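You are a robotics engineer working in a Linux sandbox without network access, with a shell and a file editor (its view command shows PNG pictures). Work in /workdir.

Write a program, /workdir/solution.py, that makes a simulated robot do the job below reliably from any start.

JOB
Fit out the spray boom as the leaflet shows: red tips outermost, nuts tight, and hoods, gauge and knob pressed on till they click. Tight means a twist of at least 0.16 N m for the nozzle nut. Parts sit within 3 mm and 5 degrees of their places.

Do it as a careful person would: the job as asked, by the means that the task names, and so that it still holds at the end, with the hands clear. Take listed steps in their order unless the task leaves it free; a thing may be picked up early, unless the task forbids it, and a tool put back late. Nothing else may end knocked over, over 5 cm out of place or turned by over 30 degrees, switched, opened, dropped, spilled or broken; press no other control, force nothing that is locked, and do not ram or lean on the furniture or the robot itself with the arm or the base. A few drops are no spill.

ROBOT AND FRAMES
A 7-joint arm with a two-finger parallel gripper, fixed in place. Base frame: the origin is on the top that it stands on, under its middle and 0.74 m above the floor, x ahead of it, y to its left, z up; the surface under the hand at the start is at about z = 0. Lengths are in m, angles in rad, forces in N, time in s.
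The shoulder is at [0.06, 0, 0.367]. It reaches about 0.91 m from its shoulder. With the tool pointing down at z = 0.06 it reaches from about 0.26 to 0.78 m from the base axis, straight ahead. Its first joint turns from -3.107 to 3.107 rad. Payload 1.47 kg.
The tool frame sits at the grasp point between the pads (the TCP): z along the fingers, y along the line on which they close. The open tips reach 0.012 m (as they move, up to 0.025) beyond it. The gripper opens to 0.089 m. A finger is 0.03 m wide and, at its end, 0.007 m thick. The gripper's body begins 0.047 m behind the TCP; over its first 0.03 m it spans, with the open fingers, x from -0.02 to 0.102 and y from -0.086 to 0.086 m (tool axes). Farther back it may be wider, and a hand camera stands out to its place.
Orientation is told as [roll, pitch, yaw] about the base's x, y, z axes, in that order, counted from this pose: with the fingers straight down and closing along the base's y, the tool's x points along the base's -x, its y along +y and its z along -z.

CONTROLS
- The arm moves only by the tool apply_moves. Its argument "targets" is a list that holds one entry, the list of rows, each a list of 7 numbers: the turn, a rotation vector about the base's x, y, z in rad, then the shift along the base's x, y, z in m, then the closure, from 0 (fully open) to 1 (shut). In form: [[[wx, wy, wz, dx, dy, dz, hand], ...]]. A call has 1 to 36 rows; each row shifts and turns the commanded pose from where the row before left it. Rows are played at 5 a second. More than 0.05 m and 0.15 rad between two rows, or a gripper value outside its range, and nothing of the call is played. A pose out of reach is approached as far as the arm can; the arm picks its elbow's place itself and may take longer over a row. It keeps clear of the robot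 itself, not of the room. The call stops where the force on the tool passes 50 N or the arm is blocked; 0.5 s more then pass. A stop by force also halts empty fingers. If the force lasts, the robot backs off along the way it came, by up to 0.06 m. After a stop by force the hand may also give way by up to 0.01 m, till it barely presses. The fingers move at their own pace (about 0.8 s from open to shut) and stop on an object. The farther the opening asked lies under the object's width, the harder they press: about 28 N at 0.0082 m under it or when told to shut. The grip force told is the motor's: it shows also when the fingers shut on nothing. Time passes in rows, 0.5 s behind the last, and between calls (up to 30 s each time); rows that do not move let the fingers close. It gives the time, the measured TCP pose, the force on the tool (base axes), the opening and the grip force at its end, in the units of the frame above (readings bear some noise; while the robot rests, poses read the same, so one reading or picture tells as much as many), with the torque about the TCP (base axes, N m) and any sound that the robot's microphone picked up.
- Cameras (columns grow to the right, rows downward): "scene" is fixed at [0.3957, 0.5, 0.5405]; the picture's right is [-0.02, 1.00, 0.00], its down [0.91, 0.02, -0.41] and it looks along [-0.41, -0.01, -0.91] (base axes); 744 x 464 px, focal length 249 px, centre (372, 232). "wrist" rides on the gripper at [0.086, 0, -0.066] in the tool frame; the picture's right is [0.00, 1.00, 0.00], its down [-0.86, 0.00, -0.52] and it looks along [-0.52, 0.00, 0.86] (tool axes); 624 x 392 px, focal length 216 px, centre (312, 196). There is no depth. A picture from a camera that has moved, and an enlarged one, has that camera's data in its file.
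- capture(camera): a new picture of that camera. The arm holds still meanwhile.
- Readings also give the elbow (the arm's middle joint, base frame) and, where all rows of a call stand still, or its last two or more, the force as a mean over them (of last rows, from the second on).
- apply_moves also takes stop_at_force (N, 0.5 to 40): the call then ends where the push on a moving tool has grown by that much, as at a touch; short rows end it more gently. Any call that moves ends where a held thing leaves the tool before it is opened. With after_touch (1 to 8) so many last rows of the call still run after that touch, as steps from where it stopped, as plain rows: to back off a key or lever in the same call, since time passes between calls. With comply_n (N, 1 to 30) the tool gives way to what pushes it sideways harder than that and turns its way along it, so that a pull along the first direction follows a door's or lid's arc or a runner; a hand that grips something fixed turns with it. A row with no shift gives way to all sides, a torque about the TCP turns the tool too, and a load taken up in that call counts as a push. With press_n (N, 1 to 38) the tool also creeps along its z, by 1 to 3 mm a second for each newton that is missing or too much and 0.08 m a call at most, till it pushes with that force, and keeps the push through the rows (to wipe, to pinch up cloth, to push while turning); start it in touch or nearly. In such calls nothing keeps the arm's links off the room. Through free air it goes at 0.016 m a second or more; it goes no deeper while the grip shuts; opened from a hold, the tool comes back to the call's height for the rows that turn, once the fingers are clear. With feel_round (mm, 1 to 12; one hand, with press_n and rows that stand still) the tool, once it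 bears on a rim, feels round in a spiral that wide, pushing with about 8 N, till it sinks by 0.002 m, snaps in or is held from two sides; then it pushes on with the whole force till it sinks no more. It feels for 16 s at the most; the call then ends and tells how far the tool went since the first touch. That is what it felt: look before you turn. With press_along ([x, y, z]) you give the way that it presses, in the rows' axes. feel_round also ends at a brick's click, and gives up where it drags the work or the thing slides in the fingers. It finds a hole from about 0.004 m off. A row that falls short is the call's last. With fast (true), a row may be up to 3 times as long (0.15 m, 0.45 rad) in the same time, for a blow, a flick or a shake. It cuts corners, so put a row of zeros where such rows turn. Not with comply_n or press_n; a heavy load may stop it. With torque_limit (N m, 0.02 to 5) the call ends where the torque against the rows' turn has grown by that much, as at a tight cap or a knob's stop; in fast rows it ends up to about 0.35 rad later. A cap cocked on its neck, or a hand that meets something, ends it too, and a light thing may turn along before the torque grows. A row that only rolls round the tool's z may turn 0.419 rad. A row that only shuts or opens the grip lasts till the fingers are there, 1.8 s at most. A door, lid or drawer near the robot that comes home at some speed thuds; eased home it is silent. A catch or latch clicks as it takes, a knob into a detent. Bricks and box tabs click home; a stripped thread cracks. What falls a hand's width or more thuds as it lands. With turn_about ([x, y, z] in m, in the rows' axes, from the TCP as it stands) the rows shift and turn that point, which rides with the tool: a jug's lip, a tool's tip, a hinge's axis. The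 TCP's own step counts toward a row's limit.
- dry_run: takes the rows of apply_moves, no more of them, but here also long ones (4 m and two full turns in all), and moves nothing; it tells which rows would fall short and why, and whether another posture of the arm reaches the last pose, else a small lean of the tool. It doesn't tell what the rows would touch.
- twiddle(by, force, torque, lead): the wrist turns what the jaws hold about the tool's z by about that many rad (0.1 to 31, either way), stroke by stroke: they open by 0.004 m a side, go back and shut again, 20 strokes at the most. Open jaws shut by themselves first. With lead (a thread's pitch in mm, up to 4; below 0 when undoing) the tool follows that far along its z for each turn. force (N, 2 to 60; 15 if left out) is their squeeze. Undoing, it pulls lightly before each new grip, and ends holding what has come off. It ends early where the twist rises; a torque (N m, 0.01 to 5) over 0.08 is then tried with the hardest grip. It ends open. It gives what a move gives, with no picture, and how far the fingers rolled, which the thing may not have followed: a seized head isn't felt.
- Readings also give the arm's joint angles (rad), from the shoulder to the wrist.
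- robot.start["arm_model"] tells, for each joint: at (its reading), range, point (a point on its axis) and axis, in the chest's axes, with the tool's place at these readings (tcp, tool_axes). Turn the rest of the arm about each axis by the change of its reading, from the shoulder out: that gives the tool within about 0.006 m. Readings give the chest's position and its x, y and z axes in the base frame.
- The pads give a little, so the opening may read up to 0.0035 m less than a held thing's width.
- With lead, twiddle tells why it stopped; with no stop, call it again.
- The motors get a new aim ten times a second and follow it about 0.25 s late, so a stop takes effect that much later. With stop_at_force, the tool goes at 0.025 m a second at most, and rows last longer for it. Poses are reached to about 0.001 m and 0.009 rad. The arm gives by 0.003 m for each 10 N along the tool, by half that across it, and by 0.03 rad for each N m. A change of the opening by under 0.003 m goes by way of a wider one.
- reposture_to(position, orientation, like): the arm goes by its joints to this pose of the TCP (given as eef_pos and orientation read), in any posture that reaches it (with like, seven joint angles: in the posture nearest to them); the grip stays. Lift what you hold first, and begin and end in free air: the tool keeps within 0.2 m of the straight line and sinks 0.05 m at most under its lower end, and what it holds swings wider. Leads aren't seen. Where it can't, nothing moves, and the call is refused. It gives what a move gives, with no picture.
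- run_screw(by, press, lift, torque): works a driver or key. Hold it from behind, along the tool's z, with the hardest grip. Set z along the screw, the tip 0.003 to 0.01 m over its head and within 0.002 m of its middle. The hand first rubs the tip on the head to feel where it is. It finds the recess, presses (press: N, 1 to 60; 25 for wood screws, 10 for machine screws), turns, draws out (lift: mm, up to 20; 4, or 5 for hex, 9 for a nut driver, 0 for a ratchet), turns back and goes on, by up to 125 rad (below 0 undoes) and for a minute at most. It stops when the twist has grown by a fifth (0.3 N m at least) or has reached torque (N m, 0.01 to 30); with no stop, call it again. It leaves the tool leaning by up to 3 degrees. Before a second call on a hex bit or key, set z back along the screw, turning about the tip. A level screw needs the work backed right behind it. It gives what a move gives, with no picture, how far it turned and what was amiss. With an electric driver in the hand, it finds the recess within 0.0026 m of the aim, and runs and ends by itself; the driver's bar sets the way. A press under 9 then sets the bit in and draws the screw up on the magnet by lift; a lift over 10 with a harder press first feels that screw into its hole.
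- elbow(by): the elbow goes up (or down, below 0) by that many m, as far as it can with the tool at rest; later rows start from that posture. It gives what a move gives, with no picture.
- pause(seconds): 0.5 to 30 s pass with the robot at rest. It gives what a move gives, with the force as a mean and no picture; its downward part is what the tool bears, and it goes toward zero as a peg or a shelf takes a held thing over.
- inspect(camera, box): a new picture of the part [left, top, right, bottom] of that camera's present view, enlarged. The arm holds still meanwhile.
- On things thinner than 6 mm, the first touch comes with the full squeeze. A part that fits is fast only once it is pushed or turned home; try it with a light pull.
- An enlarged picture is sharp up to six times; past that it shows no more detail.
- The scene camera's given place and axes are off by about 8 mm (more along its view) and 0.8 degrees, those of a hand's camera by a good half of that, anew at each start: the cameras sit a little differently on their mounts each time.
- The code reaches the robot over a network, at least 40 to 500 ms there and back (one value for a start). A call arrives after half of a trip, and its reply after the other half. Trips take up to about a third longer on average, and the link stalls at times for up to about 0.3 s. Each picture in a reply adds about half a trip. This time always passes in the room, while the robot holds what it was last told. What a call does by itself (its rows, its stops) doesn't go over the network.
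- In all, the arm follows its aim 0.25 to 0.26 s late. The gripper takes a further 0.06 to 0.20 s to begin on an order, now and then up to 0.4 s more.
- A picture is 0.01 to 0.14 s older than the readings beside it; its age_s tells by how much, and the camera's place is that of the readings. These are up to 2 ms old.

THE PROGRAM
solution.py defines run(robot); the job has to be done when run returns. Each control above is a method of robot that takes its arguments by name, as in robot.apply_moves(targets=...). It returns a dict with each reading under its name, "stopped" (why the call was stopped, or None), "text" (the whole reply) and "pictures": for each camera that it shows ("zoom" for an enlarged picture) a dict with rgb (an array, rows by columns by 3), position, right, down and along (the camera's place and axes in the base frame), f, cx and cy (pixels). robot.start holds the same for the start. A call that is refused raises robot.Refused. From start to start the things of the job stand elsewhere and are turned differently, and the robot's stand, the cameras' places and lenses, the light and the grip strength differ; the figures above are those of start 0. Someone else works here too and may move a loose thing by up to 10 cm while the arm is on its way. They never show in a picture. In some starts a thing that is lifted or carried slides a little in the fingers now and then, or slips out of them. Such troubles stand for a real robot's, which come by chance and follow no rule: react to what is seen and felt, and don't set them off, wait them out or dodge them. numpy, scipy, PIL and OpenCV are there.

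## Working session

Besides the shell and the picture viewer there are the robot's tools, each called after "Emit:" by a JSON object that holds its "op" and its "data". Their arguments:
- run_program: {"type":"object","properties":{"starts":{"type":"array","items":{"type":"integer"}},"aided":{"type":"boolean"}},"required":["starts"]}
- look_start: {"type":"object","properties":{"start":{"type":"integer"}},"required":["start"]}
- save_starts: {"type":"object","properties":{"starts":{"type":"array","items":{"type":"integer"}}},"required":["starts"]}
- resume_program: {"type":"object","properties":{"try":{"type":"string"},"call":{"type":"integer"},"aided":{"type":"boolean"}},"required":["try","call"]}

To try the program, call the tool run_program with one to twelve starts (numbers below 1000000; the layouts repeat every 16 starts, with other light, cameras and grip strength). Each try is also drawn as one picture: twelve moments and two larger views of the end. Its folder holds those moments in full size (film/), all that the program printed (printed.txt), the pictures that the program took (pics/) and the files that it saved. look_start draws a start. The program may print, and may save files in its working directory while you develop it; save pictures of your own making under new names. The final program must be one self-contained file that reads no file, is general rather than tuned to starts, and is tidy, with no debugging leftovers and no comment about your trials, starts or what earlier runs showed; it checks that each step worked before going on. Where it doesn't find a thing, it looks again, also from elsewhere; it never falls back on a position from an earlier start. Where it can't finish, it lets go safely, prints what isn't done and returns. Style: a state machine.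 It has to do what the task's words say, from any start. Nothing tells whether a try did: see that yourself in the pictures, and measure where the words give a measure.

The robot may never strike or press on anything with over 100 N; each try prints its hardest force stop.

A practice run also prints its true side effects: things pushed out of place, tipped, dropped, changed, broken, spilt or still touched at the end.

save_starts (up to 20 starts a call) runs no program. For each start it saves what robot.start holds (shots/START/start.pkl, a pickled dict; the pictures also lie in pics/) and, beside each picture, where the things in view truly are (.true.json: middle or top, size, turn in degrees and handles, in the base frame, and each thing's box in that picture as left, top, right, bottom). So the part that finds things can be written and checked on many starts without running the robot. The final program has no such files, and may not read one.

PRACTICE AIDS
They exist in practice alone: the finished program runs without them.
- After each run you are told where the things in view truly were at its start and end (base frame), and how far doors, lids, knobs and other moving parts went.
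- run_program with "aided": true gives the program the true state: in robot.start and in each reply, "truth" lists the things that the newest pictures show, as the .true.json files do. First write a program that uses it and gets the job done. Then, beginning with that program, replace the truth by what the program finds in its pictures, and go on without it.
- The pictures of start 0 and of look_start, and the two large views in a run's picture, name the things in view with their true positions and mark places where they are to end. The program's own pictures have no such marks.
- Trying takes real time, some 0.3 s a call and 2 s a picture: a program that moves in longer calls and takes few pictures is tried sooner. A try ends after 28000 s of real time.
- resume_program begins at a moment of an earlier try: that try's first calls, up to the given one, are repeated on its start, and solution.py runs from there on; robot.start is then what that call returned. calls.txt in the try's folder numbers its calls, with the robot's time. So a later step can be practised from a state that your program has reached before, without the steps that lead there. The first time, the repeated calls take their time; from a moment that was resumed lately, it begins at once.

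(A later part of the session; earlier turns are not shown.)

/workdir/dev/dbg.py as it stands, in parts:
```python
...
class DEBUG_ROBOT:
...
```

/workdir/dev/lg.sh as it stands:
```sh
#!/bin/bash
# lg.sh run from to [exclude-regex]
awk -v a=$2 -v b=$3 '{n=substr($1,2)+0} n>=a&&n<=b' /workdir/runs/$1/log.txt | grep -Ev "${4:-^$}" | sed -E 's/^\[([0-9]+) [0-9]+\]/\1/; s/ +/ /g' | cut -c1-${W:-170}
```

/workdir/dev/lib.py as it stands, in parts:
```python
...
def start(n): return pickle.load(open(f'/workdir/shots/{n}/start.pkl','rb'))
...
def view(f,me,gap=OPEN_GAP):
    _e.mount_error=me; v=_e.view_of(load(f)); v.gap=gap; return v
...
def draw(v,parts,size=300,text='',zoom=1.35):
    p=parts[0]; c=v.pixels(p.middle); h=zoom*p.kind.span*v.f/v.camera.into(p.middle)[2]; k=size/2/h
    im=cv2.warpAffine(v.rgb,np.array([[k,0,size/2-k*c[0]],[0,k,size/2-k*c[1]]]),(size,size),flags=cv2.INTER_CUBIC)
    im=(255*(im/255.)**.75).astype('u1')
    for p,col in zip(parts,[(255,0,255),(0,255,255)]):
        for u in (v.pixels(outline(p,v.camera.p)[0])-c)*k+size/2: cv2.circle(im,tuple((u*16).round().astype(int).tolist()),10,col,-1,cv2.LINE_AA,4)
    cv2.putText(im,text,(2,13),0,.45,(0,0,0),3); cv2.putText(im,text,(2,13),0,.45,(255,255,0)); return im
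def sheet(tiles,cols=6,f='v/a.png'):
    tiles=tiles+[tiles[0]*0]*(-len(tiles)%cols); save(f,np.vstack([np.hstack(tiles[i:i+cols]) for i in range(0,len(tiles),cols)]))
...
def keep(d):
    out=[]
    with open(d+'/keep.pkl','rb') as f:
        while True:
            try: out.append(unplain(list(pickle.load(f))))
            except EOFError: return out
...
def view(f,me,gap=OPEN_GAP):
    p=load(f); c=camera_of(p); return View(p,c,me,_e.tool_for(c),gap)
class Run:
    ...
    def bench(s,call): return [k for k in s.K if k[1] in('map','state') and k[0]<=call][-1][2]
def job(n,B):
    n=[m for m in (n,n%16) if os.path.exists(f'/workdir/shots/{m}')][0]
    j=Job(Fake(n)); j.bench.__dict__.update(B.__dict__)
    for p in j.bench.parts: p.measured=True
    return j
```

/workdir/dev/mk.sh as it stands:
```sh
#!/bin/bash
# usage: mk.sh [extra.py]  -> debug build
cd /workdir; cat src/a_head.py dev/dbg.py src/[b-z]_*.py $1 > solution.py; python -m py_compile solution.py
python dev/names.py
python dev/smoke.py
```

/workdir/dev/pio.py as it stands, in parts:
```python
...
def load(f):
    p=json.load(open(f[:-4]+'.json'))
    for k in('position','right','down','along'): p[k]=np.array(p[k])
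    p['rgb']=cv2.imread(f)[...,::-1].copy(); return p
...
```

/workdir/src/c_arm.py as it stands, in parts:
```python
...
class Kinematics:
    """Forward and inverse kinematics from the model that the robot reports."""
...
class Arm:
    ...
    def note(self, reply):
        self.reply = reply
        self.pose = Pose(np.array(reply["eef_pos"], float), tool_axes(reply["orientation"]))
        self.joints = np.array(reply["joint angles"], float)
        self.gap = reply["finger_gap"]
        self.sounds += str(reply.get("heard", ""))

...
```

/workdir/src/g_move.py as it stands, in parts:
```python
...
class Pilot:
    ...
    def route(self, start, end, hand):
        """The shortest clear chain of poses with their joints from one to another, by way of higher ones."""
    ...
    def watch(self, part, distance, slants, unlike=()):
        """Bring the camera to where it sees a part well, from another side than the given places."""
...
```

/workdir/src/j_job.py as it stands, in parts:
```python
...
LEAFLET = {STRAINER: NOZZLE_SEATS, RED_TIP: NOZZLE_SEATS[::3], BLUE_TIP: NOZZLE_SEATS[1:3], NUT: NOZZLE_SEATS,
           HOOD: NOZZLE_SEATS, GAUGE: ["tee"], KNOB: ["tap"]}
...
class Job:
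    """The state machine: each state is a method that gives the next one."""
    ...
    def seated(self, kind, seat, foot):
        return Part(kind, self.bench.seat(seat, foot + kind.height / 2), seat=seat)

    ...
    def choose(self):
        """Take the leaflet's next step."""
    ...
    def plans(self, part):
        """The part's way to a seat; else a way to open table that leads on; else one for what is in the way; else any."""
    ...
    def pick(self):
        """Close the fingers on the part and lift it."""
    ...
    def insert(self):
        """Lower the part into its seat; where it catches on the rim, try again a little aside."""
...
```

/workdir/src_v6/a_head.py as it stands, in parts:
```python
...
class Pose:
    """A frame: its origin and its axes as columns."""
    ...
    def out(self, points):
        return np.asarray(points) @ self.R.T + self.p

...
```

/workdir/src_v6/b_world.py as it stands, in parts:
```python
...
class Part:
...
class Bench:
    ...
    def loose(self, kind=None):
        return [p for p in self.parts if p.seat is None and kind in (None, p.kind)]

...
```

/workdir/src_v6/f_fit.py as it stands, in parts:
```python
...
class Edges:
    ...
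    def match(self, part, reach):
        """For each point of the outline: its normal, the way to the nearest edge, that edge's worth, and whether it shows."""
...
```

```bash
cd /workdir && export OMP_NUM_THREADS=1 OPENBLAS_NUM_THREADS=1; cat > dev/t56.py <<'E'
from lib import *
import lib,io,contextlib
lib.DEBUG=lambda *a:None
new=Kinematics.within_limits
def old(self,q):
    margin = np.array([0.4, 0.1, 0.1, 0.06, 0.1, 0.1, 0.15])
    stretched, elbow_at_mast = q[:, 3] < 0.62, (q[:, 0] < -0.9) & (q[:, 1] < -0.57)
    return ((q > self.low + margin) & (q < self.high - margin)).all(1) & ~stretched & ~elbow_at_mast
for d in sorted(glob.glob('runs/03[01]_*'))[int(sys.argv[1]):16:2]:
    r=Run(d); n=int(d.split('start')[1]); res=[]
    for i,p in enumerate(r.B.parts):
        if p.seat or np.hypot(p.middle[0]-.06,p.middle[1])>.28: continue
        o=[]
        for f in (old,new):
            Kinematics.within_limits=f
            j=job(n,r.B); cams=[]
            def travel(route): j.arm.pose,j.arm.joints=route[-1]
            j.pilot.travel=travel
            for sl in ((0,.3,.55,.8),(.6,.8,.4)):
                if j.pilot.watch(p,.21,sl,cams): cams.append(j.arm.pose.out(j.eye.mount.p))
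            j.kind=p.kind
            seats=[j.seated(p.kind,s,max(p.kind.home,p.kind.rim-.012)) for s in LEAFLET[p.kind]]
            pl=next(j.planner.plans(p,seats),None)
            o.append(f"{len(cams)}:{pl.pick.cost+pl.hold.cost:.1f}" if pl else f'{len(cams)}:-')
        res.append(p.kind.name[0]+(o[0] if o[0]==o[1] else '>'.join(o)))
    print(n%16,*res,flush=True)
E
(python dev/t56.py 0 > /tmp/a0 2>&1 & python dev/t56.py 1 > /tmp/a1 2>&1; wait); cat /tmp/a0 /tmp/a1
python - <<'E'
import sys; sys.path.insert(0,'dev')
from lib import *
import base64
s=start(7 if os.path.exists('shots/7') else 23); 
for p in s['pictures'].values(): p['rgb']=None
K=[k for k in (lambda f:[x for x in iter(lambda: (pickle.load(f) if f.peek(1) else None),None)])(open('runs/031_start2023/keep.pkl','rb')) if k[1]=='state'][-1]
open('dev/x3.py','w').write(f'''
def run(robot):
    import base64,pickle
    s,K=pickle.loads(base64.b64decode({base64.b64encode(pickle.dumps((s,K)))!r}))
    R=DEBUG_ROBOT(robot); now=R.start; R.start=s
    j=Job(R); j.arm.note(now); j.arm.aim=j.arm.pose; j.arm.asked_gap=j.arm.gap
    b=K[2]; j.bench.boom=Pose(**b['boom']); j.bench.leaflet=Pose(**b['leaflet']); j.bench.parts=[Part(globals()[x['kind']],x['middle'],x['axis'],x['seat']) for x in b['parts']]
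    j.last_seen=np.zeros(3); j.locate=j.recover; j.choose=lambda:print('free',j.arm.pose.p,j.arm.joints); j.choose.__name__='choose'
    print(j.arm.joints); j.run()
''')
E
dev/mk.sh dev/x3.py
```

```text
2 k2:0.4 b2:0.4 n2:0.9 r2:0.7 h2:0.1
1 k2:0.7 r2:1.4 r2:1.0 b2:1.1 h2:0.1
4 r2:0.4 b2:0.5 n2:0.1 h2:0.3
6 r2:1.3 k2:0.1
12 g2:0.5 s2:0.2 s2:0.0 k2:0.2
14 s2:0.5 r2:0.7 b2:0.9 n2:0.1
8 b2:1.5 n2:0.3 n2:0.1 h2:0.1
10 r2:1.0 r2:1.0 b2:1.0 b2:1.3
0 g2:0.1 h2:0.1 b2:1.0 n2:0.1
3 r2:3.0 b2:1.2 n2:0.9 h2:0.1
5 g2:0.1 k2:0.1 r2:0.5 b2:0.7 n2:0.2
7 b2:1.1 n2:0.4 n2:0.2
13 k2:0.4 r2:0.9 r2:1.0 h2:0.4
15 g2:0.1 r2:1.5 r2:0.7 b2:0.7
9 g2:0.1 r2:4.2 k2:0.2 h2:0.2
11 s2:0.0 r2:0.4 n2:0.5 h2:0.3
[ 1.531 -0.002  0.105  2.131  0.     1.012 -1.508]
free [0.0311 0.4586 0.2979] [ 1.531 -0.002  0.105  2.131  0.     1.012 -1.508]
Not done: strainer on nozzle 1, strainer on nozzle 2, strainer on nozzle 3, strainer on nozzle 4, red tip on nozzle 1, red tip on nozzle 4, blue tip on nozzle 2, blue tip on nozzle 3, nut on nozzle 1, nut on nozzle 2, nut on nozzle 3, nut on nozzle 4, hood on nozzle 1, hood on nozzle 2, hood on nozzle 3, hood on nozzle 4, gauge on tee, knob on tap
```

Emit:
{"op": "resume_program", "data": {"try": "031_start2023", "call": 386}}

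```text
start 2023: the program ran to its end; ended at 484 s after 4 calls; force stops 0; side effects: none; picture: runs/032_start2023/film.png
truly, at the start (base frame, m): gauze strainer middle [0.694, -0.317, 0.013], turned -177.0 degrees; red spray tip middle [0.107, -0.365, 0.01], turned 79.0 degrees; gauze strainer middle [0.475, -0.224, 0.013], turned 179.0 degrees; blue spray tip middle [0.525, -0.061, 0.01], turned -149.0 degrees; gauze strainer middle [0.651, -0.246, 0.013], turned 2.0 degrees; blue spray tip middle [0.166, -0.233, 0.01], turned 178.0 degrees; gauze strainer middle [0.589, -0.037, 0.013], turned 121.0 degrees; red spray tip middle [0.273, -0.229, 0.01], turned -60.0 degrees; nozzle nut middle [0.78, -0.129, 0.011], turned 21.0 degrees; drift hood middle [0.653, -0.174, 0.025], turned 148.0 degrees; nozzle nut middle [0.331, -0.216, 0.011], turned -161.0 degrees; drift hood middle [0.682, -0.396, 0.025], turned -47.0 degrees; nozzle nut middle [0.091, -0.263, 0.011], turned -139.0 degrees; drift hood middle [0.018, -0.412, 0.025], turned -33.0 degrees; nozzle nut middle [-0.058, -0.182, 0.011], turned 12.0 degrees; drift hood middle [0.009, -0.32, 0.025], turned -108.0 degrees
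truly, at the end (base frame, m): red spray tip middle [0.591, -0.279, 0.077], turned -147.0 degrees; blue spray tip middle [0.45, -0.28, 0.077], turned -177.0 degrees; blue spray tip middle [0.31, -0.281, 0.077], turned -137.0 degrees; red spray tip middle [0.17, -0.281, 0.077], turned -38.0 degrees; nozzle nut middle [0.78, -0.129, 0.011], turned 21.0 degrees; drift hood middle [0.653, -0.174, 0.025], turned 148.0 degrees; nozzle nut middle [0.331, -0.216, 0.011], turned -161.0 degrees; drift hood middle [0.682, -0.396, 0.025], turned -47.0 degrees; drift hood middle [0.018, -0.412, 0.025], turned -33.0 degrees; nozzle nut middle [-0.058, -0.182, 0.011], turned 12.0 degrees; drift hood middle [0.009, -0.32, 0.025], turned -108.0 degrees; pressure gauge middle [0.397, -0.082, 0.018], turned -25.0 degrees; tap knob middle [0.328, -0.406, 0.01], turned 166.0 degrees
[-2.002 -0.227  0.215  3.067  1.218  0.59   2.44 ]
recover: the arm did not get there (None)
free [ 0.0801 -0.4576  0.4993] [-1.489 -0.401 -0.03   2.1   -0.021  1.     0.016]
Not done: strainer on nozzle 1, strainer on nozzle 2, strainer on nozzle 3, strainer on nozzle 4, red tip on nozzle 1, red tip on nozzle 4, blue tip on nozzle 2, blue tip on nozzle 3, nut on nozzle 1, nut on nozzle 2, nut on nozzle 3, nut on nozzle 4, hood on nozzle 1, hood on nozzle 2, hood on nozzle 3, hood on nozzle 4, gauge on tee, knob on tap
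```

```bash
cd /workdir && export OMP_NUM_THREADS=1 OPENBLAS_NUM_THREADS=1; dev/mk.sh; rm -rf src_v7; cp -r src src_v7
```

```text
smoke ok
```

Emit:
{"op": "run_program", "data": {"starts": [2032,2033,2035,2037,2038,2039,2044,2045,2047,2055,2050,2052]}}

```text
start 2032: the program ran to its end; ended at 1389 s after 802 calls; force stops 0; side effects: none; picture: runs/033_start2032/film.png
truly, at the start (base frame, m): gauze strainer middle [0.434, 0.567, 0.013], turned -162.0 degrees; blue spray tip middle [0.277, 0.463, 0.01], turned 63.0 degrees; gauze strainer middle [0.276, 0.353, 0.013], turned -41.0 degrees; blue spray tip middle [0.332, 0.006, 0.01], turned 34.0 degrees; gauze strainer middle [0.156, 0.345, 0.013], turned -23.0 degrees; red spray tip middle [0.275, 0.221, 0.01], turned 106.0 degrees; nozzle nut middle [0.407, 0.682, 0.011], turned -34.0 degrees; drift hood middle [0.337, 0.58, 0.025], turned 124.0 degrees; nozzle nut middle [0.154, 0.701, 0.011], turned -168.0 degrees; drift hood middle [0.112, 0.426, 0.025], turned 133.0 degrees; nozzle nut middle [0.266, -0.221, 0.011], turned 39.0 degrees; drift hood middle [0.378, -0.055, 0.025], turned -90.0 degrees; nozzle nut middle [0.224, -0.165, 0.011], turned -175.0 degrees; drift hood middle [0.289, -0.083, 0.025], turned -106.0 degrees; pressure gauge middle [0.273, 0.132, 0.018], turned -2.0 degrees; tap knob middle [0.451, -0.045, 0.01], turned 104.0 degrees
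truly, at the end (base frame, m): blue spray tip middle [0.329, 0.35, 0.077], turned -61.0 degrees; blue spray tip middle [0.33, 0.21, 0.077], turned 159.0 degrees; red spray tip middle [0.329, 0.069, 0.077], turned 107.0 degrees; nozzle nut middle [0.33, 0.35, 0.069], turned -88.0 degrees; drift hood middle [0.33, 0.35, 0.068], turned 115.0 degrees; drift hood middle [0.33, 0.49, 0.068], turned 115.0 degrees; nozzle nut middle [0.33, 0.21, 0.069], turned 130.0 degrees; drift hood middle [0.329, 0.07, 0.068], turned -66.0 degrees; nozzle nut middle [0.329, 0.07, 0.069], turned -115.0 degrees; drift hood middle [0.33, 0.21, 0.068], turned -52.0 degrees; pressure gauge middle [0.33, 0.28, 0.064], turned 55.0 degrees; tap knob middle [0.41, 0.28, 0.065], turned 149.0 degrees; boom pipe middle [0.392, 0.28, 0.041], turned -90.0 degrees; leaflet middle [0.615, 0.238, 0.133], turned -85.0 degrees
The boom is fitted out.

start 2033: the program ran to its end; ended at 1740 s after 847 calls; force stops 1, the hardest at 50 N; side effects: none; picture: runs/033_start2033/film.png
truly, at the start (base frame, m): gauze strainer middle [0.672, 0.08, 0.013], turned 143.0 degrees; red spray tip middle [0.308, -0.02, 0.01], turned 10.0 degrees; gauze strainer middle [0.622, 0.185, 0.013], turned -83.0 degrees; blue spray tip middle [0.289, 0.183, 0.01], turned -74.0 degrees; gauze strainer middle [0.508, 0.177, 0.013], turned -84.0 degrees; blue spray tip middle [0.336, 0.008, 0.01], turned -106.0 degrees; gauze strainer middle [0.365, 0.065, 0.013], turned 165.0 degrees; red spray tip middle [0.294, 0.023, 0.01], turned -72.0 degrees; nozzle nut middle [0.688, 0.308, 0.011], turned -96.0 degrees; drift hood middle [0.522, 0.299, 0.025], turned 173.0 degrees; nozzle nut middle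 [0.312, 0.274, 0.011], turned -91.0 degrees; drift hood middle [0.742, 0.137, 0.025], turned 56.0 degrees; nozzle nut middle [0.041, -0.335, 0.011], turned 40.0 degrees; drift hood middle [0.057, -0.233, 0.025], turned -110.0 degrees; nozzle nut middle [0.211, -0.315, 0.011], turned 63.0 degrees; drift hood middle [-0.065, -0.349, 0.025], turned -14.0 degrees
truly, at the end (base frame, m): blue spray tip middle [0.41, 0.013, 0.077], turned -110.0 degrees; blue spray tip middle [0.31, -0.085, 0.077], turned -82.0 degrees; red spray tip middle [0.212, -0.184, 0.077], turned -77.0 degrees; drift hood middle [0.509, 0.113, 0.068], turned 150.0 degrees; nozzle nut middle [0.41, 0.014, 0.069], turned -170.0 degrees; drift hood middle [0.41, 0.014, 0.068], turned 49.0 degrees; nozzle nut middle [0.212, -0.184, 0.068], turned -4.0 degrees; drift hood middle [0.311, -0.085, 0.068], turned -35.0 degrees; nozzle nut middle [0.311, -0.085, 0.069], turned 113.0 degrees; drift hood middle [0.212, -0.184, 0.068], turned 44.0 degrees; pressure gauge middle [0.36, -0.036, 0.064], turned 29.0 degrees; tap knob middle [0.417, -0.092, 0.065], turned 114.0 degrees; boom pipe middle [0.405, -0.08, 0.041], turned -135.0 degrees; leaflet middle [0.541, -0.289, 0.133], turned -145.0 degrees
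[565] nudges nut 2
pick: the part is not between the fingers
[769] forget knob [0.192 0.053 0.01 ]
The boom is fitted out.

start 2035: the program ran to its end; ended at 1466 s after 814 calls; force stops 0; side effects: none; picture: runs/033_start2035/film.png
truly, at the start (base frame, m): gauze strainer middle [0.602, 0.247, 0.013], turned 165.0 degrees; red spray tip middle [0.402, 0.071, 0.01], turned -4.0 degrees; gauze strainer middle [0.424, 0.33, 0.013], turned -140.0 degrees; blue spray tip middle [0.345, 0.23, 0.01], turned 35.0 degrees; gauze strainer middle [0.393, 0.248, 0.013], turned 20.0 degrees; nozzle nut middle [0.413, 0.383, 0.011], turned -48.0 degrees; drift hood middle [0.695, 0.326, 0.025], turned 44.0 degrees; nozzle nut middle [0.495, 0.175, 0.011], turned 48.0 degrees; drift hood middle [0.776, 0.235, 0.025], turned -122.0 degrees; nozzle nut middle [0.34, -0.341, 0.011], turned -69.0 degrees; drift hood middle [0.187, -0.206, 0.025], turned 128.0 degrees; nozzle nut middle [0.088, -0.15, 0.011], turned -24.0 degrees; drift hood middle [0.167, -0.325, 0.025], turned -61.0 degrees; pressure gauge middle [0.431, 0.127, 0.018], turned 81.0 degrees; tap knob middle [0.452, -0.066, 0.01], turned -117.0 degrees; boom pipe middle [0.476, -0.009, 0.041], turned -135.0 degrees
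truly, at the end (base frame, m): blue spray tip middle [0.481, 0.084, 0.077], turned 7.0 degrees; red spray tip middle [0.283, -0.113, 0.077], turned 80.0 degrees; nozzle nut middle [0.481, 0.085, 0.068], turned -174.0 degrees; drift hood middle [0.58, 0.183, 0.068], turned 34.0 degrees; drift hood middle [0.481, 0.085, 0.068], turned -125.0 degrees; nozzle nut middle [0.382, -0.014, 0.069], turned -12.0 degrees; drift hood middle [0.382, -0.014, 0.068], turned -177.0 degrees; nozzle nut middle [0.283, -0.113, 0.068], turned -55.0 degrees; drift hood middle [0.283, -0.113, 0.068], turned -12.0 degrees; pressure gauge middle [0.431, 0.035, 0.064], turned -50.0 degrees; tap knob middle [0.488, -0.022, 0.065], turned -23.0 degrees; boom pipe middle [0.476, -0.009, 0.041], turned -135.0 degrees; leaflet middle [0.603, -0.215, 0.133], turned -144.0 degrees
The boom is fitted out.

start 2037: the program ran to its end; ended at 1539 s after 801 calls; force stops 0; side effects: none; picture: runs/033_start2037/film.png
truly, at the start (base frame, m): gauze strainer middle [0.557, 0.158, 0.013], turned 88.0 degrees; red spray tip middle [0.335, -0.024, 0.007], turned 69.0 degrees; gauze strainer middle [0.668, 0.292, 0.013], turned 101.0 degrees; blue spray tip middle [0.508, 0.186, 0.01], turned -122.0 degrees; gauze strainer middle [0.322, 0.197, 0.013], turned -176.0 degrees; blue spray tip middle [0.207, -0.166, 0.01], turned -53.0 degrees; gauze strainer middle [0.648, 0.123, 0.013], turned 170.0 degrees; red spray tip middle [0.19, -0.251, 0.01], turned -46.0 degrees; nozzle nut middle [0.797, 0.17, 0.011], turned 162.0 degrees; drift hood middle [0.454, 0.303, 0.025], turned -18.0 degrees; nozzle nut middle [0.547, 0.219, 0.011], turned 131.0 degrees; drift hood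 middle [0.658, 0.208, 0.025], turned -75.0 degrees; nozzle nut middle [0.126, -0.19, 0.011], turned -179.0 degrees; drift hood middle [0.095, -0.416, 0.025], turned 79.0 degrees; nozzle nut middle [0.352, -0.469, 0.011], turned 167.0 degrees; drift hood middle [0.19, -0.384, 0.025], turned -55.0 degrees
truly, at the end (base frame, m): red spray tip middle [0.247, -0.219, 0.077], turned 135.0 degrees; blue spray tip middle [0.445, -0.021, 0.077], turned -151.0 degrees; blue spray tip middle [0.346, -0.12, 0.077], turned -46.0 degrees; nozzle nut middle [0.445, -0.021, 0.069], turned 127.0 degrees; drift hood middle [0.445, -0.021, 0.068], turned -58.0 degrees; drift hood middle [0.544, 0.078, 0.068], turned -89.0 degrees; nozzle nut middle [0.247, -0.219, 0.068], turned 121.0 degrees; drift hood middle [0.346, -0.12, 0.068], turned 141.0 degrees; nozzle nut middle [0.346, -0.12, 0.069], turned -137.0 degrees; drift hood middle [0.247, -0.219, 0.068], turned -34.0 degrees; pressure gauge middle [0.396, -0.071, 0.064], turned -15.0 degrees; tap knob middle [0.452, -0.127, 0.065], turned 103.0 degrees; boom pipe middle [0.44, -0.115, 0.041], turned -135.0 degrees; leaflet middle [0.561, -0.285, 0.133], turned -136.0 degrees
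[673] forget gauge [0.652 0.217 0.018]
[732] forget gauge [ 0.133 -0.077  0.018]
The boom is fitted out.

start 2038: the program ran to its end; ended at 1337 s after 803 calls; force stops 0; side effects: none; picture: runs/033_start2038/film.png
truly, at the start (base frame, m): gauze strainer middle [0.594, 0.248, 0.013], turned -33.0 degrees; red spray tip middle [0.375, -0.024, 0.01], turned -54.0 degrees; gauze strainer middle [0.294, 0.194, 0.013], turned 58.0 degrees; blue spray tip middle [0.405, 0.005, 0.01], turned -168.0 degrees; gauze strainer middle [0.457, 0.073, 0.013], turned 1.0 degrees; blue spray tip middle [0.123, -0.373, 0.01], turned 142.0 degrees; gauze strainer middle [0.481, 0.238, 0.013], turned 97.0 degrees; nozzle nut middle [0.786, 0.015, 0.011], turned 27.0 degrees; drift hood middle [0.514, 0.157, 0.025], turned 90.0 degrees; nozzle nut middle [0.799, 0.137, 0.011], turned 156.0 degrees; drift hood middle [0.638, 0.121, 0.025], turned 158.0 degrees; nozzle nut middle [0.122, -0.29, 0.011], turned 143.0 degrees; drift hood middle [0.199, -0.364, 0.025], turned 139.0 degrees; nozzle nut middle [0.012, -0.344, 0.011], turned -32.0 degrees; drift hood middle [0.365, -0.482, 0.025], turned 18.0 degrees; pressure gauge middle [0.346, 0.155, 0.018], turned 81.0 degrees
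truly, at the end (base frame, m): blue spray tip middle [0.41, -0.057, 0.077], turned -135.0 degrees; blue spray tip middle [0.311, -0.156, 0.077], turned -168.0 degrees; red spray tip middle [0.212, -0.255, 0.077], turned 31.0 degrees; nozzle nut middle [0.41, -0.057, 0.069], turned 134.0 degrees; drift hood middle [0.41, -0.057, 0.068], turned 135.0 degrees; nozzle nut middle [0.212, -0.255, 0.069], turned -158.0 degrees; drift hood middle [0.311, -0.156, 0.068], turned -168.0 degrees; nozzle nut middle [0.311, -0.156, 0.069], turned 16.0 degrees; drift hood middle [0.212, -0.255, 0.068], turned 95.0 degrees; pressure gauge middle [0.361, -0.106, 0.064], turned 63.0 degrees; tap knob middle [0.417, -0.163, 0.065], turned -14.0 degrees; boom pipe middle [0.405, -0.151, 0.041], turned -135.0 degrees; leaflet middle [0.592, -0.323, 0.133], turned -129.0 degrees
The boom is fitted out.

start 2039: the program ran to its end; ended at 1339 s after 785 calls; force stops 0; side effects: none; picture: runs/033_start2039/film.png
truly, at the start (base frame, m): gauze strainer middle [0.694, -0.317, 0.013], turned -177.0 degrees; red spray tip middle [0.107, -0.365, 0.01], turned 79.0 degrees; gauze strainer middle [0.475, -0.224, 0.013], turned 179.0 degrees; blue spray tip middle [0.525, -0.061, 0.01], turned -149.0 degrees; gauze strainer middle [0.651, -0.246, 0.013], turned 2.0 degrees; blue spray tip middle [0.166, -0.233, 0.01], turned 178.0 degrees; gauze strainer middle [0.589, -0.037, 0.013], turned 121.0 degrees; red spray tip middle [0.273, -0.229, 0.01], turned -60.0 degrees; nozzle nut middle [0.78, -0.129, 0.011], turned 21.0 degrees; drift hood middle [0.653, -0.174, 0.025], turned 148.0 degrees; nozzle nut middle [0.331, -0.216, 0.011], turned -161.0 degrees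; drift hood middle [0.682, -0.396, 0.025], turned -47.0 degrees; nozzle nut middle [0.091, -0.263, 0.011], turned -139.0 degrees; drift hood middle [0.018, -0.412, 0.025], turned -33.0 degrees; nozzle nut middle [-0.058, -0.182, 0.011], turned 12.0 degrees; drift hood middle [0.009, -0.32, 0.025], turned -108.0 degrees
truly, at the end (base frame, m): red spray tip middle [0.17, -0.28, 0.077], turned 159.0 degrees; blue spray tip middle [0.45, -0.28, 0.077], turned 179.0 degrees; blue spray tip middle [0.31, -0.28, 0.077], turned -135.0 degrees; red spray tip middle [0.59, -0.279, 0.077], turned 2.0 degrees; nozzle nut middle [0.59, -0.279, 0.068], turned 142.0 degrees; drift hood middle [0.59, -0.279, 0.068], turned 139.0 degrees; nozzle nut middle [0.31, -0.28, 0.068], turned -161.0 degrees; drift hood middle [0.45, -0.28, 0.068], turned 89.0 degrees; nozzle nut middle [0.17, -0.28, 0.068], turned -118.0 degrees; drift hood middle [0.17, -0.28, 0.068], turned -6.0 degrees; nozzle nut middle [0.45, -0.28, 0.068], turned 4.0 degrees; drift hood middle [0.31, -0.28, 0.068], turned -60.0 degrees; pressure gauge middle [0.38, -0.28, 0.064], turned -47.0 degrees; tap knob middle [0.38, -0.36, 0.065], turned 116.0 degrees; boom pipe middle [0.38, -0.342, 0.041], turned -180.0 degrees; leaflet middle [0.284, -0.592, 0.133], turned -175.0 degrees
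The boom is fitted out.

start 2044: the program ran to its end; ended at 1329 s after 757 calls; force stops 0; side effects: none; picture: runs/033_start2044/film.png
truly, at the start (base frame, m): gauze strainer middle [0.3, -0.082, 0.013], turned 0.0 degrees; red spray tip middle [0.326, 0.092, 0.01], turned -39.0 degrees; gauze strainer middle [0.586, 0.075, 0.013], turned 178.0 degrees; blue spray tip middle [0.451, 0.064, 0.01], turned -10.0 degrees; gauze strainer middle [0.208, -0.149, 0.013], turned 87.0 degrees; blue spray tip middle [0.396, 0.004, 0.01], turned 173.0 degrees; gauze strainer middle [0.53, 0.108, 0.013], turned -142.0 degrees; red spray tip middle [0.124, -0.359, 0.01], turned -151.0 degrees; nozzle nut middle [0.527, 0.168, 0.011], turned 21.0 degrees; drift hood middle [0.294, 0.183, 0.025], turned 5.0 degrees; nozzle nut middle [0.544, 0.338, 0.011], turned 27.0 degrees; drift hood middle [0.656, 0.336, 0.025], turned 102.0 degrees; nozzle nut middle [0.146, -0.32, 0.011], turned 59.0 degrees; drift hood middle [0.347, -0.441, 0.025], turned -131.0 degrees; nozzle nut middle [-0.008, -0.306, 0.011], turned -173.0 degrees; drift hood middle [0.177, -0.524, 0.025], turned -63.0 degrees
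truly, at the end (base frame, m): blue spray tip middle [0.41, -0.057, 0.077], turned 37.0 degrees; blue spray tip middle [0.312, -0.156, 0.077], turned -178.0 degrees; red spray tip middle [0.213, -0.255, 0.077], turned -114.0 degrees; drift hood middle [0.41, -0.057, 0.068], turned -43.0 degrees; nozzle nut middle [0.41, -0.057, 0.068], turned -54.0 degrees; drift hood middle [0.509, 0.042, 0.068], turned 79.0 degrees; nozzle nut middle [0.311, -0.156, 0.068], turned 44.0 degrees; drift hood middle [0.212, -0.255, 0.068], turned -133.0 degrees; nozzle nut middle [0.212, -0.255, 0.069], turned -126.0 degrees; drift hood middle [0.311, -0.156, 0.068], turned -17.0 degrees; pressure gauge middle [0.361, -0.106, 0.064], turned 44.0 degrees; tap knob middle [0.417, -0.163, 0.065], turned -106.0 degrees; boom pipe middle [0.405, -0.151, 0.041], turned -135.0 degrees; leaflet middle [0.609, -0.274, 0.133], turned -125.0 degrees
The boom is fitted out.

start 2045: the program ran to its end; ended at 1660 s after 791 calls; force stops 0; side effects: none; picture: runs/033_start2045/film.png
truly, at the start (base frame, m): gauze strainer middle [0.285, 0.382, 0.013], turned -14.0 degrees; red spray tip middle [0.158, 0.253, 0.01], turned -178.0 degrees; gauze strainer middle [0.419, 0.499, 0.013], turned -94.0 degrees; blue spray tip middle [0.281, 0.285, 0.01], turned -30.0 degrees; gauze strainer middle [0.076, 0.555, 0.013], turned -49.0 degrees; blue spray tip middle [0.262, -0.282, 0.01], turned -26.0 degrees; gauze strainer middle [0.28, 0.242, 0.013], turned -109.0 degrees; red spray tip middle [0.247, 0.142, 0.01], turned -123.0 degrees; nozzle nut middle [0.432, 0.637, 0.011], turned 24.0 degrees; drift hood middle [0.149, 0.516, 0.025], turned -176.0 degrees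; nozzle nut middle [0.248, 0.458, 0.011], turned -67.0 degrees; drift hood middle [0.212, 0.734, 0.025], turned 35.0 degrees; nozzle nut middle [0.581, -0.125, 0.011], turned 26.0 degrees; drift hood middle [0.446, -0.136, 0.025], turned 11.0 degrees; nozzle nut middle [0.352, -0.089, 0.011], turned -10.0 degrees; drift hood middle [0.221, -0.119, 0.025], turned 103.0 degrees
truly, at the end (base frame, m): blue spray tip middle [0.33, 0.299, 0.077], turned 16.0 degrees; blue spray tip middle [0.33, 0.159, 0.077], turned 59.0 degrees; red spray tip middle [0.33, 0.019, 0.077], turned -126.0 degrees; nozzle nut middle [0.33, 0.299, 0.069], turned 15.0 degrees; drift hood middle [0.33, 0.439, 0.068], turned 162.0 degrees; drift hood middle [0.33, 0.299, 0.068], turned 6.0 degrees; nozzle nut middle [0.33, 0.159, 0.069], turned 57.0 degrees; drift hood middle [0.33, 0.019, 0.068], turned 34.0 degrees; nozzle nut middle [0.33, 0.019, 0.069], turned 17.0 degrees; drift hood middle [0.33, 0.159, 0.068], turned 168.0 degrees; pressure gauge middle [0.33, 0.229, 0.064], turned 35.0 degrees; tap knob middle [0.41, 0.229, 0.065], turned -109.0 degrees; boom pipe middle [0.393, 0.229, 0.041], turned -90.0 degrees; leaflet middle [0.63, 0.329, 0.133], turned -80.0 degrees
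[726] nudges gauge 2
The boom is fitted out.

start 2047: the program ran to its end; ended at 1467 s after 846 calls; force stops 0; side effects: none; picture: runs/033_start2047/film.png
truly, at the start (base frame, m): gauze strainer middle [0.454, 0.218, 0.013], turned -25.0 degrees; red spray tip middle [0.17, -0.044, 0.01], turned -49.0 degrees; gauze strainer middle [0.76, 0.065, 0.013], turned -130.0 degrees; blue spray tip middle [0.156, -0.181, 0.01], turned 43.0 degrees; gauze strainer middle [0.789, 0.121, 0.013], turned -138.0 degrees; blue spray tip middle [0.128, -0.285, 0.01], turned 54.0 degrees; gauze strainer middle [0.433, 0.035, 0.013], turned -118.0 degrees; red spray tip middle [0.269, -0.087, 0.01], turned 165.0 degrees; nozzle nut middle [0.767, 0.331, 0.011], turned 121.0 degrees; drift hood middle [0.499, 0.281, 0.025], turned 82.0 degrees; nozzle nut middle [0.486, 0.095, 0.011], turned 85.0 degrees; drift hood middle [0.626, 0.242, 0.025], turned -69.0 degrees; nozzle nut middle [0.322, -0.342, 0.011], turned -44.0 degrees; drift hood middle [0.395, -0.391, 0.025], turned 71.0 degrees; nozzle nut middle [0.222, -0.26, 0.011], turned 16.0 degrees; drift hood middle [0.161, -0.435, 0.025], turned -123.0 degrees
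truly, at the end (base frame, m): blue spray tip middle [0.48, 0.014, 0.077], turned 106.0 degrees; blue spray tip middle [0.381, -0.085, 0.077], turned 98.0 degrees; red spray tip middle [0.283, -0.184, 0.077], turned 175.0 degrees; drift hood middle [0.579, 0.113, 0.068], turned 59.0 degrees; nozzle nut middle [0.48, 0.014, 0.068], turned 41.0 degrees; drift hood middle [0.48, 0.014, 0.068], turned -99.0 degrees; nozzle nut middle [0.381, -0.085, 0.069], turned -3.0 degrees; drift hood middle [0.381, -0.085, 0.068], turned 107.0 degrees; nozzle nut middle [0.282, -0.184, 0.069], turned 58.0 degrees; drift hood middle [0.282, -0.184, 0.068], turned -86.0 degrees; pressure gauge middle [0.431, -0.035, 0.064], turned 97.0 degrees; tap knob middle [0.487, -0.092, 0.065], turned 166.0 degrees; boom pipe middle [0.475, -0.08, 0.041], turned -135.0 degrees; leaflet middle [0.651, -0.212, 0.133], turned -130.0 degrees
[530] nudges nut 4
The boom is fitted out.

start 2055: the program ran to its end; ended at 1414 s after 780 calls; force stops 0; side effects: none; picture: runs/033_start2055/film.png
truly, at the start (base frame, m): gauze strainer middle [0.694, -0.317, 0.013], turned -177.0 degrees; red spray tip middle [0.107, -0.365, 0.01], turned 79.0 degrees; gauze strainer middle [0.475, -0.224, 0.013], turned 179.0 degrees; blue spray tip middle [0.525, -0.061, 0.01], turned -149.0 degrees; gauze strainer middle [0.651, -0.246, 0.013], turned 2.0 degrees; blue spray tip middle [0.166, -0.233, 0.01], turned 178.0 degrees; gauze strainer middle [0.589, -0.037, 0.013], turned 121.0 degrees; red spray tip middle [0.273, -0.229, 0.01], turned -60.0 degrees; nozzle nut middle [0.78, -0.129, 0.011], turned 21.0 degrees; drift hood middle [0.653, -0.174, 0.025], turned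 148.0 degrees; nozzle nut middle [0.331, -0.216, 0.011], turned -161.0 degrees; drift hood middle [0.682, -0.396, 0.025], turned -47.0 degrees; nozzle nut middle [0.091, -0.263, 0.011], turned -139.0 degrees; drift hood middle [0.018, -0.412, 0.025], turned -33.0 degrees; nozzle nut middle [-0.058, -0.182, 0.011], turned 12.0 degrees; drift hood middle [0.009, -0.32, 0.025], turned -108.0 degrees
truly, at the end (base frame, m): red spray tip middle [0.59, -0.28, 0.077], turned -161.0 degrees; blue spray tip middle [0.45, -0.28, 0.077], turned -176.0 degrees; blue spray tip middle [0.31, -0.28, 0.077], turned -137.0 degrees; red spray tip middle [0.17, -0.279, 0.077], turned -35.0 degrees; nozzle nut middle [0.59, -0.28, 0.069], turned -141.0 degrees; drift hood middle [0.45, -0.28, 0.068], turned 130.0 degrees; nozzle nut middle [0.45, -0.28, 0.069], turned 88.0 degrees; drift hood middle [0.59, -0.28, 0.068], turned 102.0 degrees; nozzle nut middle [0.31, -0.279, 0.068], turned -105.0 degrees; drift hood middle [0.17, -0.279, 0.068], turned -6.0 degrees; nozzle nut middle [0.17, -0.279, 0.069], turned 70.0 degrees; drift hood middle [0.31, -0.279, 0.068], turned -60.0 degrees; pressure gauge middle [0.38, -0.279, 0.064], turned -47.0 degrees; tap knob middle [0.38, -0.359, 0.065], turned 116.0 degrees; boom pipe middle [0.38, -0.342, 0.041], turned 180.0 degrees; leaflet middle [0.284, -0.592, 0.133], turned -175.0 degrees
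The boom is fitted out.

start 2050: the program ran to its end; ended at 1483 s after 786 calls; force stops 0; side effects: none; picture: runs/033_start2050/film.png
truly, at the start (base frame, m): gauze strainer middle [0.509, 0.346, 0.013], turned -9.0 degrees; gauze strainer middle [0.32, 0.289, 0.013], turned -104.0 degrees; blue spray tip middle [0.487, 0.165, 0.01], turned 151.0 degrees; gauze strainer middle [0.716, 0.205, 0.013], turned -119.0 degrees; blue spray tip middle [0.259, 0.164, 0.01], turned 62.0 degrees; gauze strainer middle [0.432, 0.107, 0.013], turned 134.0 degrees; red spray tip middle [0.385, -0.318, 0.01], turned -153.0 degrees; nozzle nut middle [0.659, 0.274, 0.011], turned -86.0 degrees; drift hood middle [0.81, 0.217, 0.025], turned 72.0 degrees; nozzle nut middle [0.461, 0.397, 0.011], turned -103.0 degrees; drift hood middle [0.55, 0.444, 0.025], turned -169.0 degrees; nozzle nut middle [0.147, -0.28, 0.011], turned 25.0 degrees; drift hood middle [0.206, -0.219, 0.025], turned 106.0 degrees; nozzle nut middle [0.179, 0.067, 0.011], turned 170.0 degrees; drift hood middle [0.076, -0.312, 0.025], turned -75.0 degrees; pressure gauge middle [0.371, 0.187, 0.018], turned -166.0 degrees
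truly, at the end (base frame, m): red spray tip middle [0.282, -0.113, 0.077], turned -29.0 degrees; blue spray tip middle [0.48, 0.084, 0.077], turned -150.0 degrees; red spray tip middle [0.58, 0.183, 0.077], turned -90.0 degrees; nozzle nut middle [0.48, 0.085, 0.068], turned 176.0 degrees; drift hood middle [0.58, 0.184, 0.068], turned 71.0 degrees; nozzle nut middle [0.58, 0.184, 0.069], turned -128.0 degrees; drift hood middle [0.48, 0.085, 0.068], turned 164.0 degrees; nozzle nut middle [0.381, -0.014, 0.069], turned 108.0 degrees; drift hood middle [0.282, -0.113, 0.068], turned 138.0 degrees; drift hood middle [0.381, -0.014, 0.068], turned 9.0 degrees; pressure gauge middle [0.431, 0.035, 0.064], turned 171.0 degrees; tap knob middle [0.487, -0.021, 0.065], turned 58.0 degrees; boom pipe middle [0.475, -0.009, 0.041], turned -135.0 degrees; leaflet middle [0.656, -0.152, 0.133], turned -133.0 degrees
The boom is fitted out.

start 2052: the program ran to its end; ended at 1683 s after 926 calls; force stops 0; side effects: none; picture: runs/033_start2052/film.png
truly, at the start (base frame, m): gauze strainer middle [0.556, -0.284, 0.013], turned -29.0 degrees; red spray tip middle [0.069, -0.491, 0.01], turned -62.0 degrees; gauze strainer middle [0.629, -0.306, 0.013], turned 144.0 degrees; blue spray tip middle [0.181, -0.21, 0.01], turned 29.0 degrees; gauze strainer middle [0.346, -0.231, 0.013], turned 65.0 degrees; blue spray tip middle [-0.226, -0.336, 0.01], turned -129.0 degrees; gauze strainer middle [0.385, -0.162, 0.018], turned -138.0 degrees; red spray tip middle [0.274, -0.119, 0.007], turned -2.0 degrees; nozzle nut middle [0.77, -0.18, 0.011], turned 40.0 degrees; drift hood middle [0.456, 0.022, 0.025], turned -140.0 degrees; nozzle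 nut middle [0.625, -0.361, 0.011], turned -87.0 degrees; drift hood middle [0.667, -0.163, 0.025], turned -37.0 degrees; nozzle nut middle [0.095, -0.222, 0.011], turned 52.0 degrees; drift hood middle [-0.005, -0.195, 0.025], turned -81.0 degrees; nozzle nut middle [-0.192, -0.409, 0.011], turned 83.0 degrees; drift hood middle [-0.07, -0.308, 0.025], turned -75.0 degrees
truly, at the end (base frame, m): red spray tip middle [0.49, -0.279, 0.077], turned -4.0 degrees; blue spray tip middle [0.35, -0.28, 0.077], turned 80.0 degrees; blue spray tip middle [0.21, -0.28, 0.077], turned -60.0 degrees; red spray tip middle [0.07, -0.28, 0.077], turned 42.0 degrees; nozzle nut middle [0.35, -0.28, 0.068], turned 110.0 degrees; drift hood middle [0.35, -0.28, 0.068], turned 171.0 degrees; nozzle nut middle [0.49, -0.28, 0.069], turned -86.0 degrees; drift hood middle [0.49, -0.28, 0.068], turned -50.0 degrees; nozzle nut middle [0.21, -0.28, 0.068], turned 150.0 degrees; drift hood middle [0.21, -0.28, 0.068], turned -42.0 degrees; nozzle nut middle [0.07, -0.28, 0.069], turned 107.0 degrees; drift hood middle [0.07, -0.28, 0.068], turned -47.0 degrees; pressure gauge middle [0.28, -0.28, 0.064], turned -140.0 degrees; tap knob middle [0.28, -0.36, 0.065], turned 161.0 degrees; boom pipe middle [0.28, -0.342, 0.041], turned -180.0 degrees; leaflet middle [0.344, -0.566, 0.133], turned -173.0 degrees
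pick: the part has slipped out of the fingers
[473] relocate nut 180 90
insert: the part does not go in
The boom is fitted out.
```

```bash
cd /workdir; grep -h -E "  >|refused|OTHER" runs/033_*/log.txt | sed -E 's/^\[[0-9 ]+\] +//; s/-?[0-9]+\.?[0-9]*/N/g; s/\[[^]]*\]//g' | cut -c1-220 | sort | uniq -c | sort -rn | head; grep -E "  >" runs/033_start2033/log.txt | cut -c1-200; grep -n TROUBLE runs/033_start2052/log.txt
```

```text
     70 > apply_moves None snap
     48 > twiddle the twist at the wrist rose to the torque asked for None
     19 > apply_moves stopped in row N: the held thing left the tool; the commanded pose is now the measured one None
      7 OTHER POSTURE  
      6 refused   it found no way there; nothing moved
      2 > apply_moves stopped in row N: the force on the tool changed by as much as was asked; the commanded pose now lies on the row's line, as far along as the tool got snap
      1 > apply_moves stopped in row N: the force on the tool passed its limit at N N (the readings are from after the stop); the commanded pose is now the measured one None
[174 266]   > apply_moves stopped in row 2: the held thing left the tool; the commanded pose is now the measured one None
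[446 784]   > twiddle the twist at the wrist rose to the torque asked for None
[453 800]   > apply_moves stopped in row 16: the force on the tool passed its limit at 50 N (the readings are from after the stop); the commanded pose is now the measured one None
[488 934]   > twiddle the twist at the wrist rose to the torque asked for None
[534 1093]   > twiddle the twist at the wrist rose to the torque asked for None
[577 1248]   > twiddle the twist at the wrist rose to the torque asked for None
[635 1348]   > apply_moves None snap
[664 1401]   > apply_moves None snap
[686 1442]   > apply_moves None snap
[709 1486]   > apply_moves None snap
[738 1536]   > apply_moves None snap
[822 1706]   > apply_moves None snap
302:[461 695] TROUBLE Unable('the part has slipped out of the fingers') [ 0.0947 -0.2167  0.0808] 0.0195
384:[555 879] TROUBLE Unable('the part does not go in') [ 0.2108 -0.2995  0.0967] 0.0277
```

```bash
cd /workdir && dev/lg.sh 033_start2033 430 457; sed -n '446,455p' runs/033_start2033/calls.txt | tr '\n' ';'; echo; dev/lg.sh 033_start2052 505 600 'plan nut|==' | awk '!/foot/ || NR%3==0' | head -70
```

```text
430 == align
431 in hand [-0.3772 0.1163 -0.2735] 0.6215 
431 == insert
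432 foot 0.0937 0.094 [-0.4522 0.8901] [0.4, -0.6, 0.1]
433 foot 0.07 0.0706 [0.0478 0.8901] [0.6, -0.5, -0.1]
434 foot 0.0635 0.0644 [-0.5522 0.1901] [-0.7, 0.3, 2.5]
435 foot 0.0555 0.0644 [-0.5522 0.1901] [-0.1, -0.2, 1.3]
435 == release
437 == check
438 fit nut 1 [ 0.2111 -0.1838 0.0743] 0.8636 
438 judge [-0.8678 -0.0101 -3.1994] 0.1206
438 == fasten
438 == tighten
445 screw 18.675 [ 0.2111 -0.1838 0.0908]
446 > twiddle the twist at the wrist rose to the torque asked for None
446 screw 1.484 [ 0.2116 -0.1831 0.0903]
447 == press
453 > apply_moves stopped in row 16: the force on the tool passed its limit at 50 N (the readings are from after the stop); the commanded pose is now the measured one Non
453 proud 0.5006 [1.2, -0.1, 0.3]
454 == accept
454 == choose
454 STEP nut ['nozzle 2', 'nozzle 3', 'nozzle 4'] 1
454 == examine
454 == plan
454 plan nut 0.0554
454 PLAN nut -> nozzle 2 tilt 0->0 slant 0 foot [0. 0. 6.] hc 0.05 lean 0 play 12 cost 0.00
454 == approach
446 784.4 s twiddle;447 786.6 s apply_moves;448 789.6 s reposture_to;449 790.7 s apply_moves;450 791.1 s dry_run;451 792.7 s apply_moves;452 796.4 s apply_moves;453 800.4 s apply_moves;454 802.6 s apply_moves;455 804.5 s apply_moves;
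508 fit nut 1 [-0.1942 -0.2477 0.0138] 0.7373 
513 pick miss [-0.5028 0.2043 -0.3554]
514 gap 0.0277 0.028 [-0.2028 0.5043 0.6446]
522 in hand [ 0.3584 -0.1014 0.1495] 0.5111 
524 foot 0.07 0.075 [ 0.4057 -0.0345] [0.2, -1.0, -0.5]
527 foot 0.0635 0.075 [ 0.3057 -0.0345] [-0.4, -0.8, 0.2]
530 foot 0.07 0.0749 [0.2057 0.0655] [-0.8, -0.3, 0.1]
533 foot 0.0635 0.0749 [ 0.2057 -0.0345] [-0.4, -1.0, 0.1]
536 foot 0.07 0.075 [ 0.5057 -0.1345] [-0.3, 0.0, -0.4]
539 foot 0.0635 0.075 [ 0.7057 -0.3345] [0.0, 1.0, 0.3]
542 foot 0.07 0.0751 [0.6057 0.7655] [-0.1, -0.2, 0.6]
545 foot 0.0635 0.0751 [0.8057 0.5655] [-0.7, 0.7, 0.0]
548 foot 0.07 0.075 [0.7057 0.4655] [0.1, -0.4, -0.1]
551 foot 0.0635 0.075 [0.5057 0.3655] [-0.1, 0.0, 0.3]
554 foot 0.07 0.075 [ 1.0057 -0.2345] [0.1, -0.1, 0.8]
555 TROUBLE Unable('the part does not go in') [ 0.2108 -0.2995 0.0967] 0.0277
566 STEP nut ['nozzle 2', 'nozzle 3', 'nozzle 4'] 6
573 fit blue tip 2 [ 0.211 -0.2801 0.0767] 0.7744 
573 seat nozzle 2 [ 1.1499 -0.3565 0.0012]
581 fit nut 2 [ 0.0103 -0.4897 0.0105] 0.4287 
581 fit nut 2 [ 0.0094 -0.4904 0.0138] 0.6284 
581 fit nut 2 [ 0.0098 -0.4901 0.015 ] 0.6539 
581 PLAN nut -> nozzle 2 tilt 90->0 slant 90 foot [-11. 0. -2.] hc 0.02 lean 0 play 12 cost 0.12
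588 fit nut 1 [ 0.0097 -0.4905 0.0138] 0.7311 
590 pick miss [-0.1371 0.0162 0.4277]
591 gap 0.0275 0.028 [-0.0371 0.1162 0.2277]
598 in hand [ 0.2872 -0.0263 0.3179] 0.6467 
600 foot 0.07 0.0703 [0.7394 0.1168] [-0.1, 0.4, -0.9]
```

```bash
cd /workdir && cat > dev/t57.py <<'E'
import re,glob,sys,collections,numpy as np
G=collections.defaultdict(list)
for d in sorted(sum((glob.glob(f'runs/{a}*') for a in sys.argv[1:]),[])):
    T=[0]+[float(l.split()[1]) for l in open(d+'/calls.txt')]
    ref=0; kind=''
    for l in open(d+'/log.txt'):
        m=re.match(r'\[(\d+) (\d+)\] (.*)',l)
        if not m: continue
        c,tt,t=m.groups(); c=int(c)
        if t.startswith('refused'): ref+=1
        if t.startswith('STEP'): kind=t.split('[')[0][5:].split()[-1]
        if t.startswith('proud'):
            c-=ref; G[kind].append((round(T[c]-T[c-1],1),float(t.split(',')[-1].strip(' ]')),d[-4:]))
for k,v in G.items():
    print(k,sorted(collections.Counter(round(x[0]*2)/2 for x in v).items()),sorted(v,key=lambda x:-x[1])[:4])
print([x for x in G['nut'] if x[2]=='2033'])
E
python dev/t57.py 030 031 033
```

```text
strainer [(2.5, 9), (3.0, 96), (3.5, 38), (4.0, 1)] [(3.0, 8.0, '2005'), (3.3, 4.5, '2005'), (3.3, 3.9, '2007'), (3.1, 3.9, '2033')]
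tip [(2.5, 1), (3.0, 90), (3.5, 52), (4.0, 1)] [(3.0, 5.0, '2047'), (3.2, 4.4, '2026'), (3.2, 3.8, '2006'), (2.9, 3.7, '2020')]
nut [(3.5, 56), (4.0, 80), (4.5, 4)] [(3.6, 5.5, '2027'), (4.2, 2.4, '2012'), (3.5, 1.8, '2008'), (3.9, 1.6, '2052')]
hood [(4.0, 1)] [(3.9, 3.6, '2008')]
[(4.0, 0.3, '2033'), (3.3, 1.1, '2033'), (3.5, -0.6, '2033'), (4.2, -0.8, '2033')]
```

```bash
cd /workdir && export OMP_NUM_THREADS=1 OPENBLAS_NUM_THREADS=1; dev/lg.sh 033_start2052 458 508 'plan nut|==' ; cat > dev/t58.py <<'E'
from lib import *
r=Run('runs/'+sys.argv[1]); a,b=map(int,sys.argv[2:4]); tiles=[]
for k in r.K:
    if a<=k[0]<=b and k[1] in('fit','held') and k[2].kind.colour==sys.argv[4]:
        print(k[0],k[1],k[2].middle,k[2].axis.round(2),round(k[4],2))
        if k[4]>.45:
            for n in k[3]: tiles.append(draw(r.view(n),[k[2]],240,f"{k[0]} {n} {k[4]:.2f}"))
    if a<=k[0]<=b and k[1]=='state': print(k[0],'state',[(p.middle.round(3),p.axis.round(2)) for p in k[2].loose() if p.kind.colour==sys.argv[4] and p.tilt>.1])
sheet(tiles,6)
E
python dev/t58.py 033_start2052 461 600 yellow
```

```text
459 pick miss [-0.2004 -0.1319 0.0276]
460 gap 0.0273 0.028 [-0.1004 -0.2319 -0.1724]
461 > apply_moves stopped in row 6: the held thing left the tool; the commanded pose is now the measured one None
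461 TROUBLE Unable('the part has slipped out of the fingers') [ 0.0947 -0.2167 0.0808] 0.0195
463 STEP nut ['nozzle 2', 'nozzle 3', 'nozzle 4'] 3
466 search [-0.08 -0.18 0.02] 1572 [0, 0, 0, 3, 4, 1, 1]
473 fit nut 2 [ 0.1611 -0.2277 0.0105] 0.7948 
473 PLAN nut -> [-0.1999 -0.2501 0.0138] tilt 180->90 slant 144 foot [-6.5 0. -5.4] hc 1.42 lean 36 play 12 cost 2.20
473 !! relocate nut 180 90
479 fit nut 1 [ 0.1612 -0.2277 0.0105] 0.7657 
482 pick miss [ 0.3062 0.0952 -0.4726]
483 gap 0.0276 0.028 [ 0.2062 0.0952 -0.4726]
496 STEP nut ['nozzle 2', 'nozzle 3', 'nozzle 4'] 4
503 fit nut 2 [-0.195 -0.2454 0.0105] 0.3684 
503 fit nut 2 [-0.194 -0.2481 0.0138] 0.6484 
503 fit nut 2 [-0.1945 -0.2493 0.0155] 0.6647 
503 PLAN nut -> nozzle 2 tilt 90->0 slant -60 foot [9.5 0. 2.5] hc 0.03 lean 30 play 12 cost 1.33
508 fit nut 1 [-0.1942 -0.2477 0.0138] 0.7373 
463 state []
473 fit [ 0.1611 -0.2277  0.0105] [ 0.  0. -1.] 0.79
479 fit [ 0.1612 -0.2277  0.0105] [-0. -0. -1.] 0.77
496 state [(array([-0.2  , -0.251,  0.014]), array([-0.39,  0.92,  0.  ]))]
503 fit [-0.195  -0.2454  0.0105] [-0. -0.  1.] 0.37
503 fit [-0.194  -0.2481  0.0138] [ 0.34 -0.94  0.  ] 0.65
503 fit [-0.1945 -0.2493  0.0155] [ 0.36 -0.93  0.1 ] 0.66
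508 fit [-0.1942 -0.2477  0.0138] [ 0.37 -0.93  0.  ] 0.74
522 held [ 0.2094 -0.28    0.1282] [ 0. -0.  1.] 0.51
566 state [(array([ 0.01 , -0.49 ,  0.014]), array([-0.89,  0.46,  0.  ]))]
581 fit [ 0.0103 -0.4897  0.0105] [-0. -0. -1.] 0.43
581 fit [ 0.0094 -0.4904  0.0138] [ 0.89 -0.46  0.  ] 0.63
581 fit [ 0.0098 -0.4901  0.015 ] [-0.89  0.44 -0.09] 0.65
588 fit [ 0.0097 -0.4905  0.0138] [ 0.87 -0.5   0.  ] 0.73
598 held [ 0.2114 -0.2802  0.1294] [ 0.01 -0.    1.  ] 0.65
```

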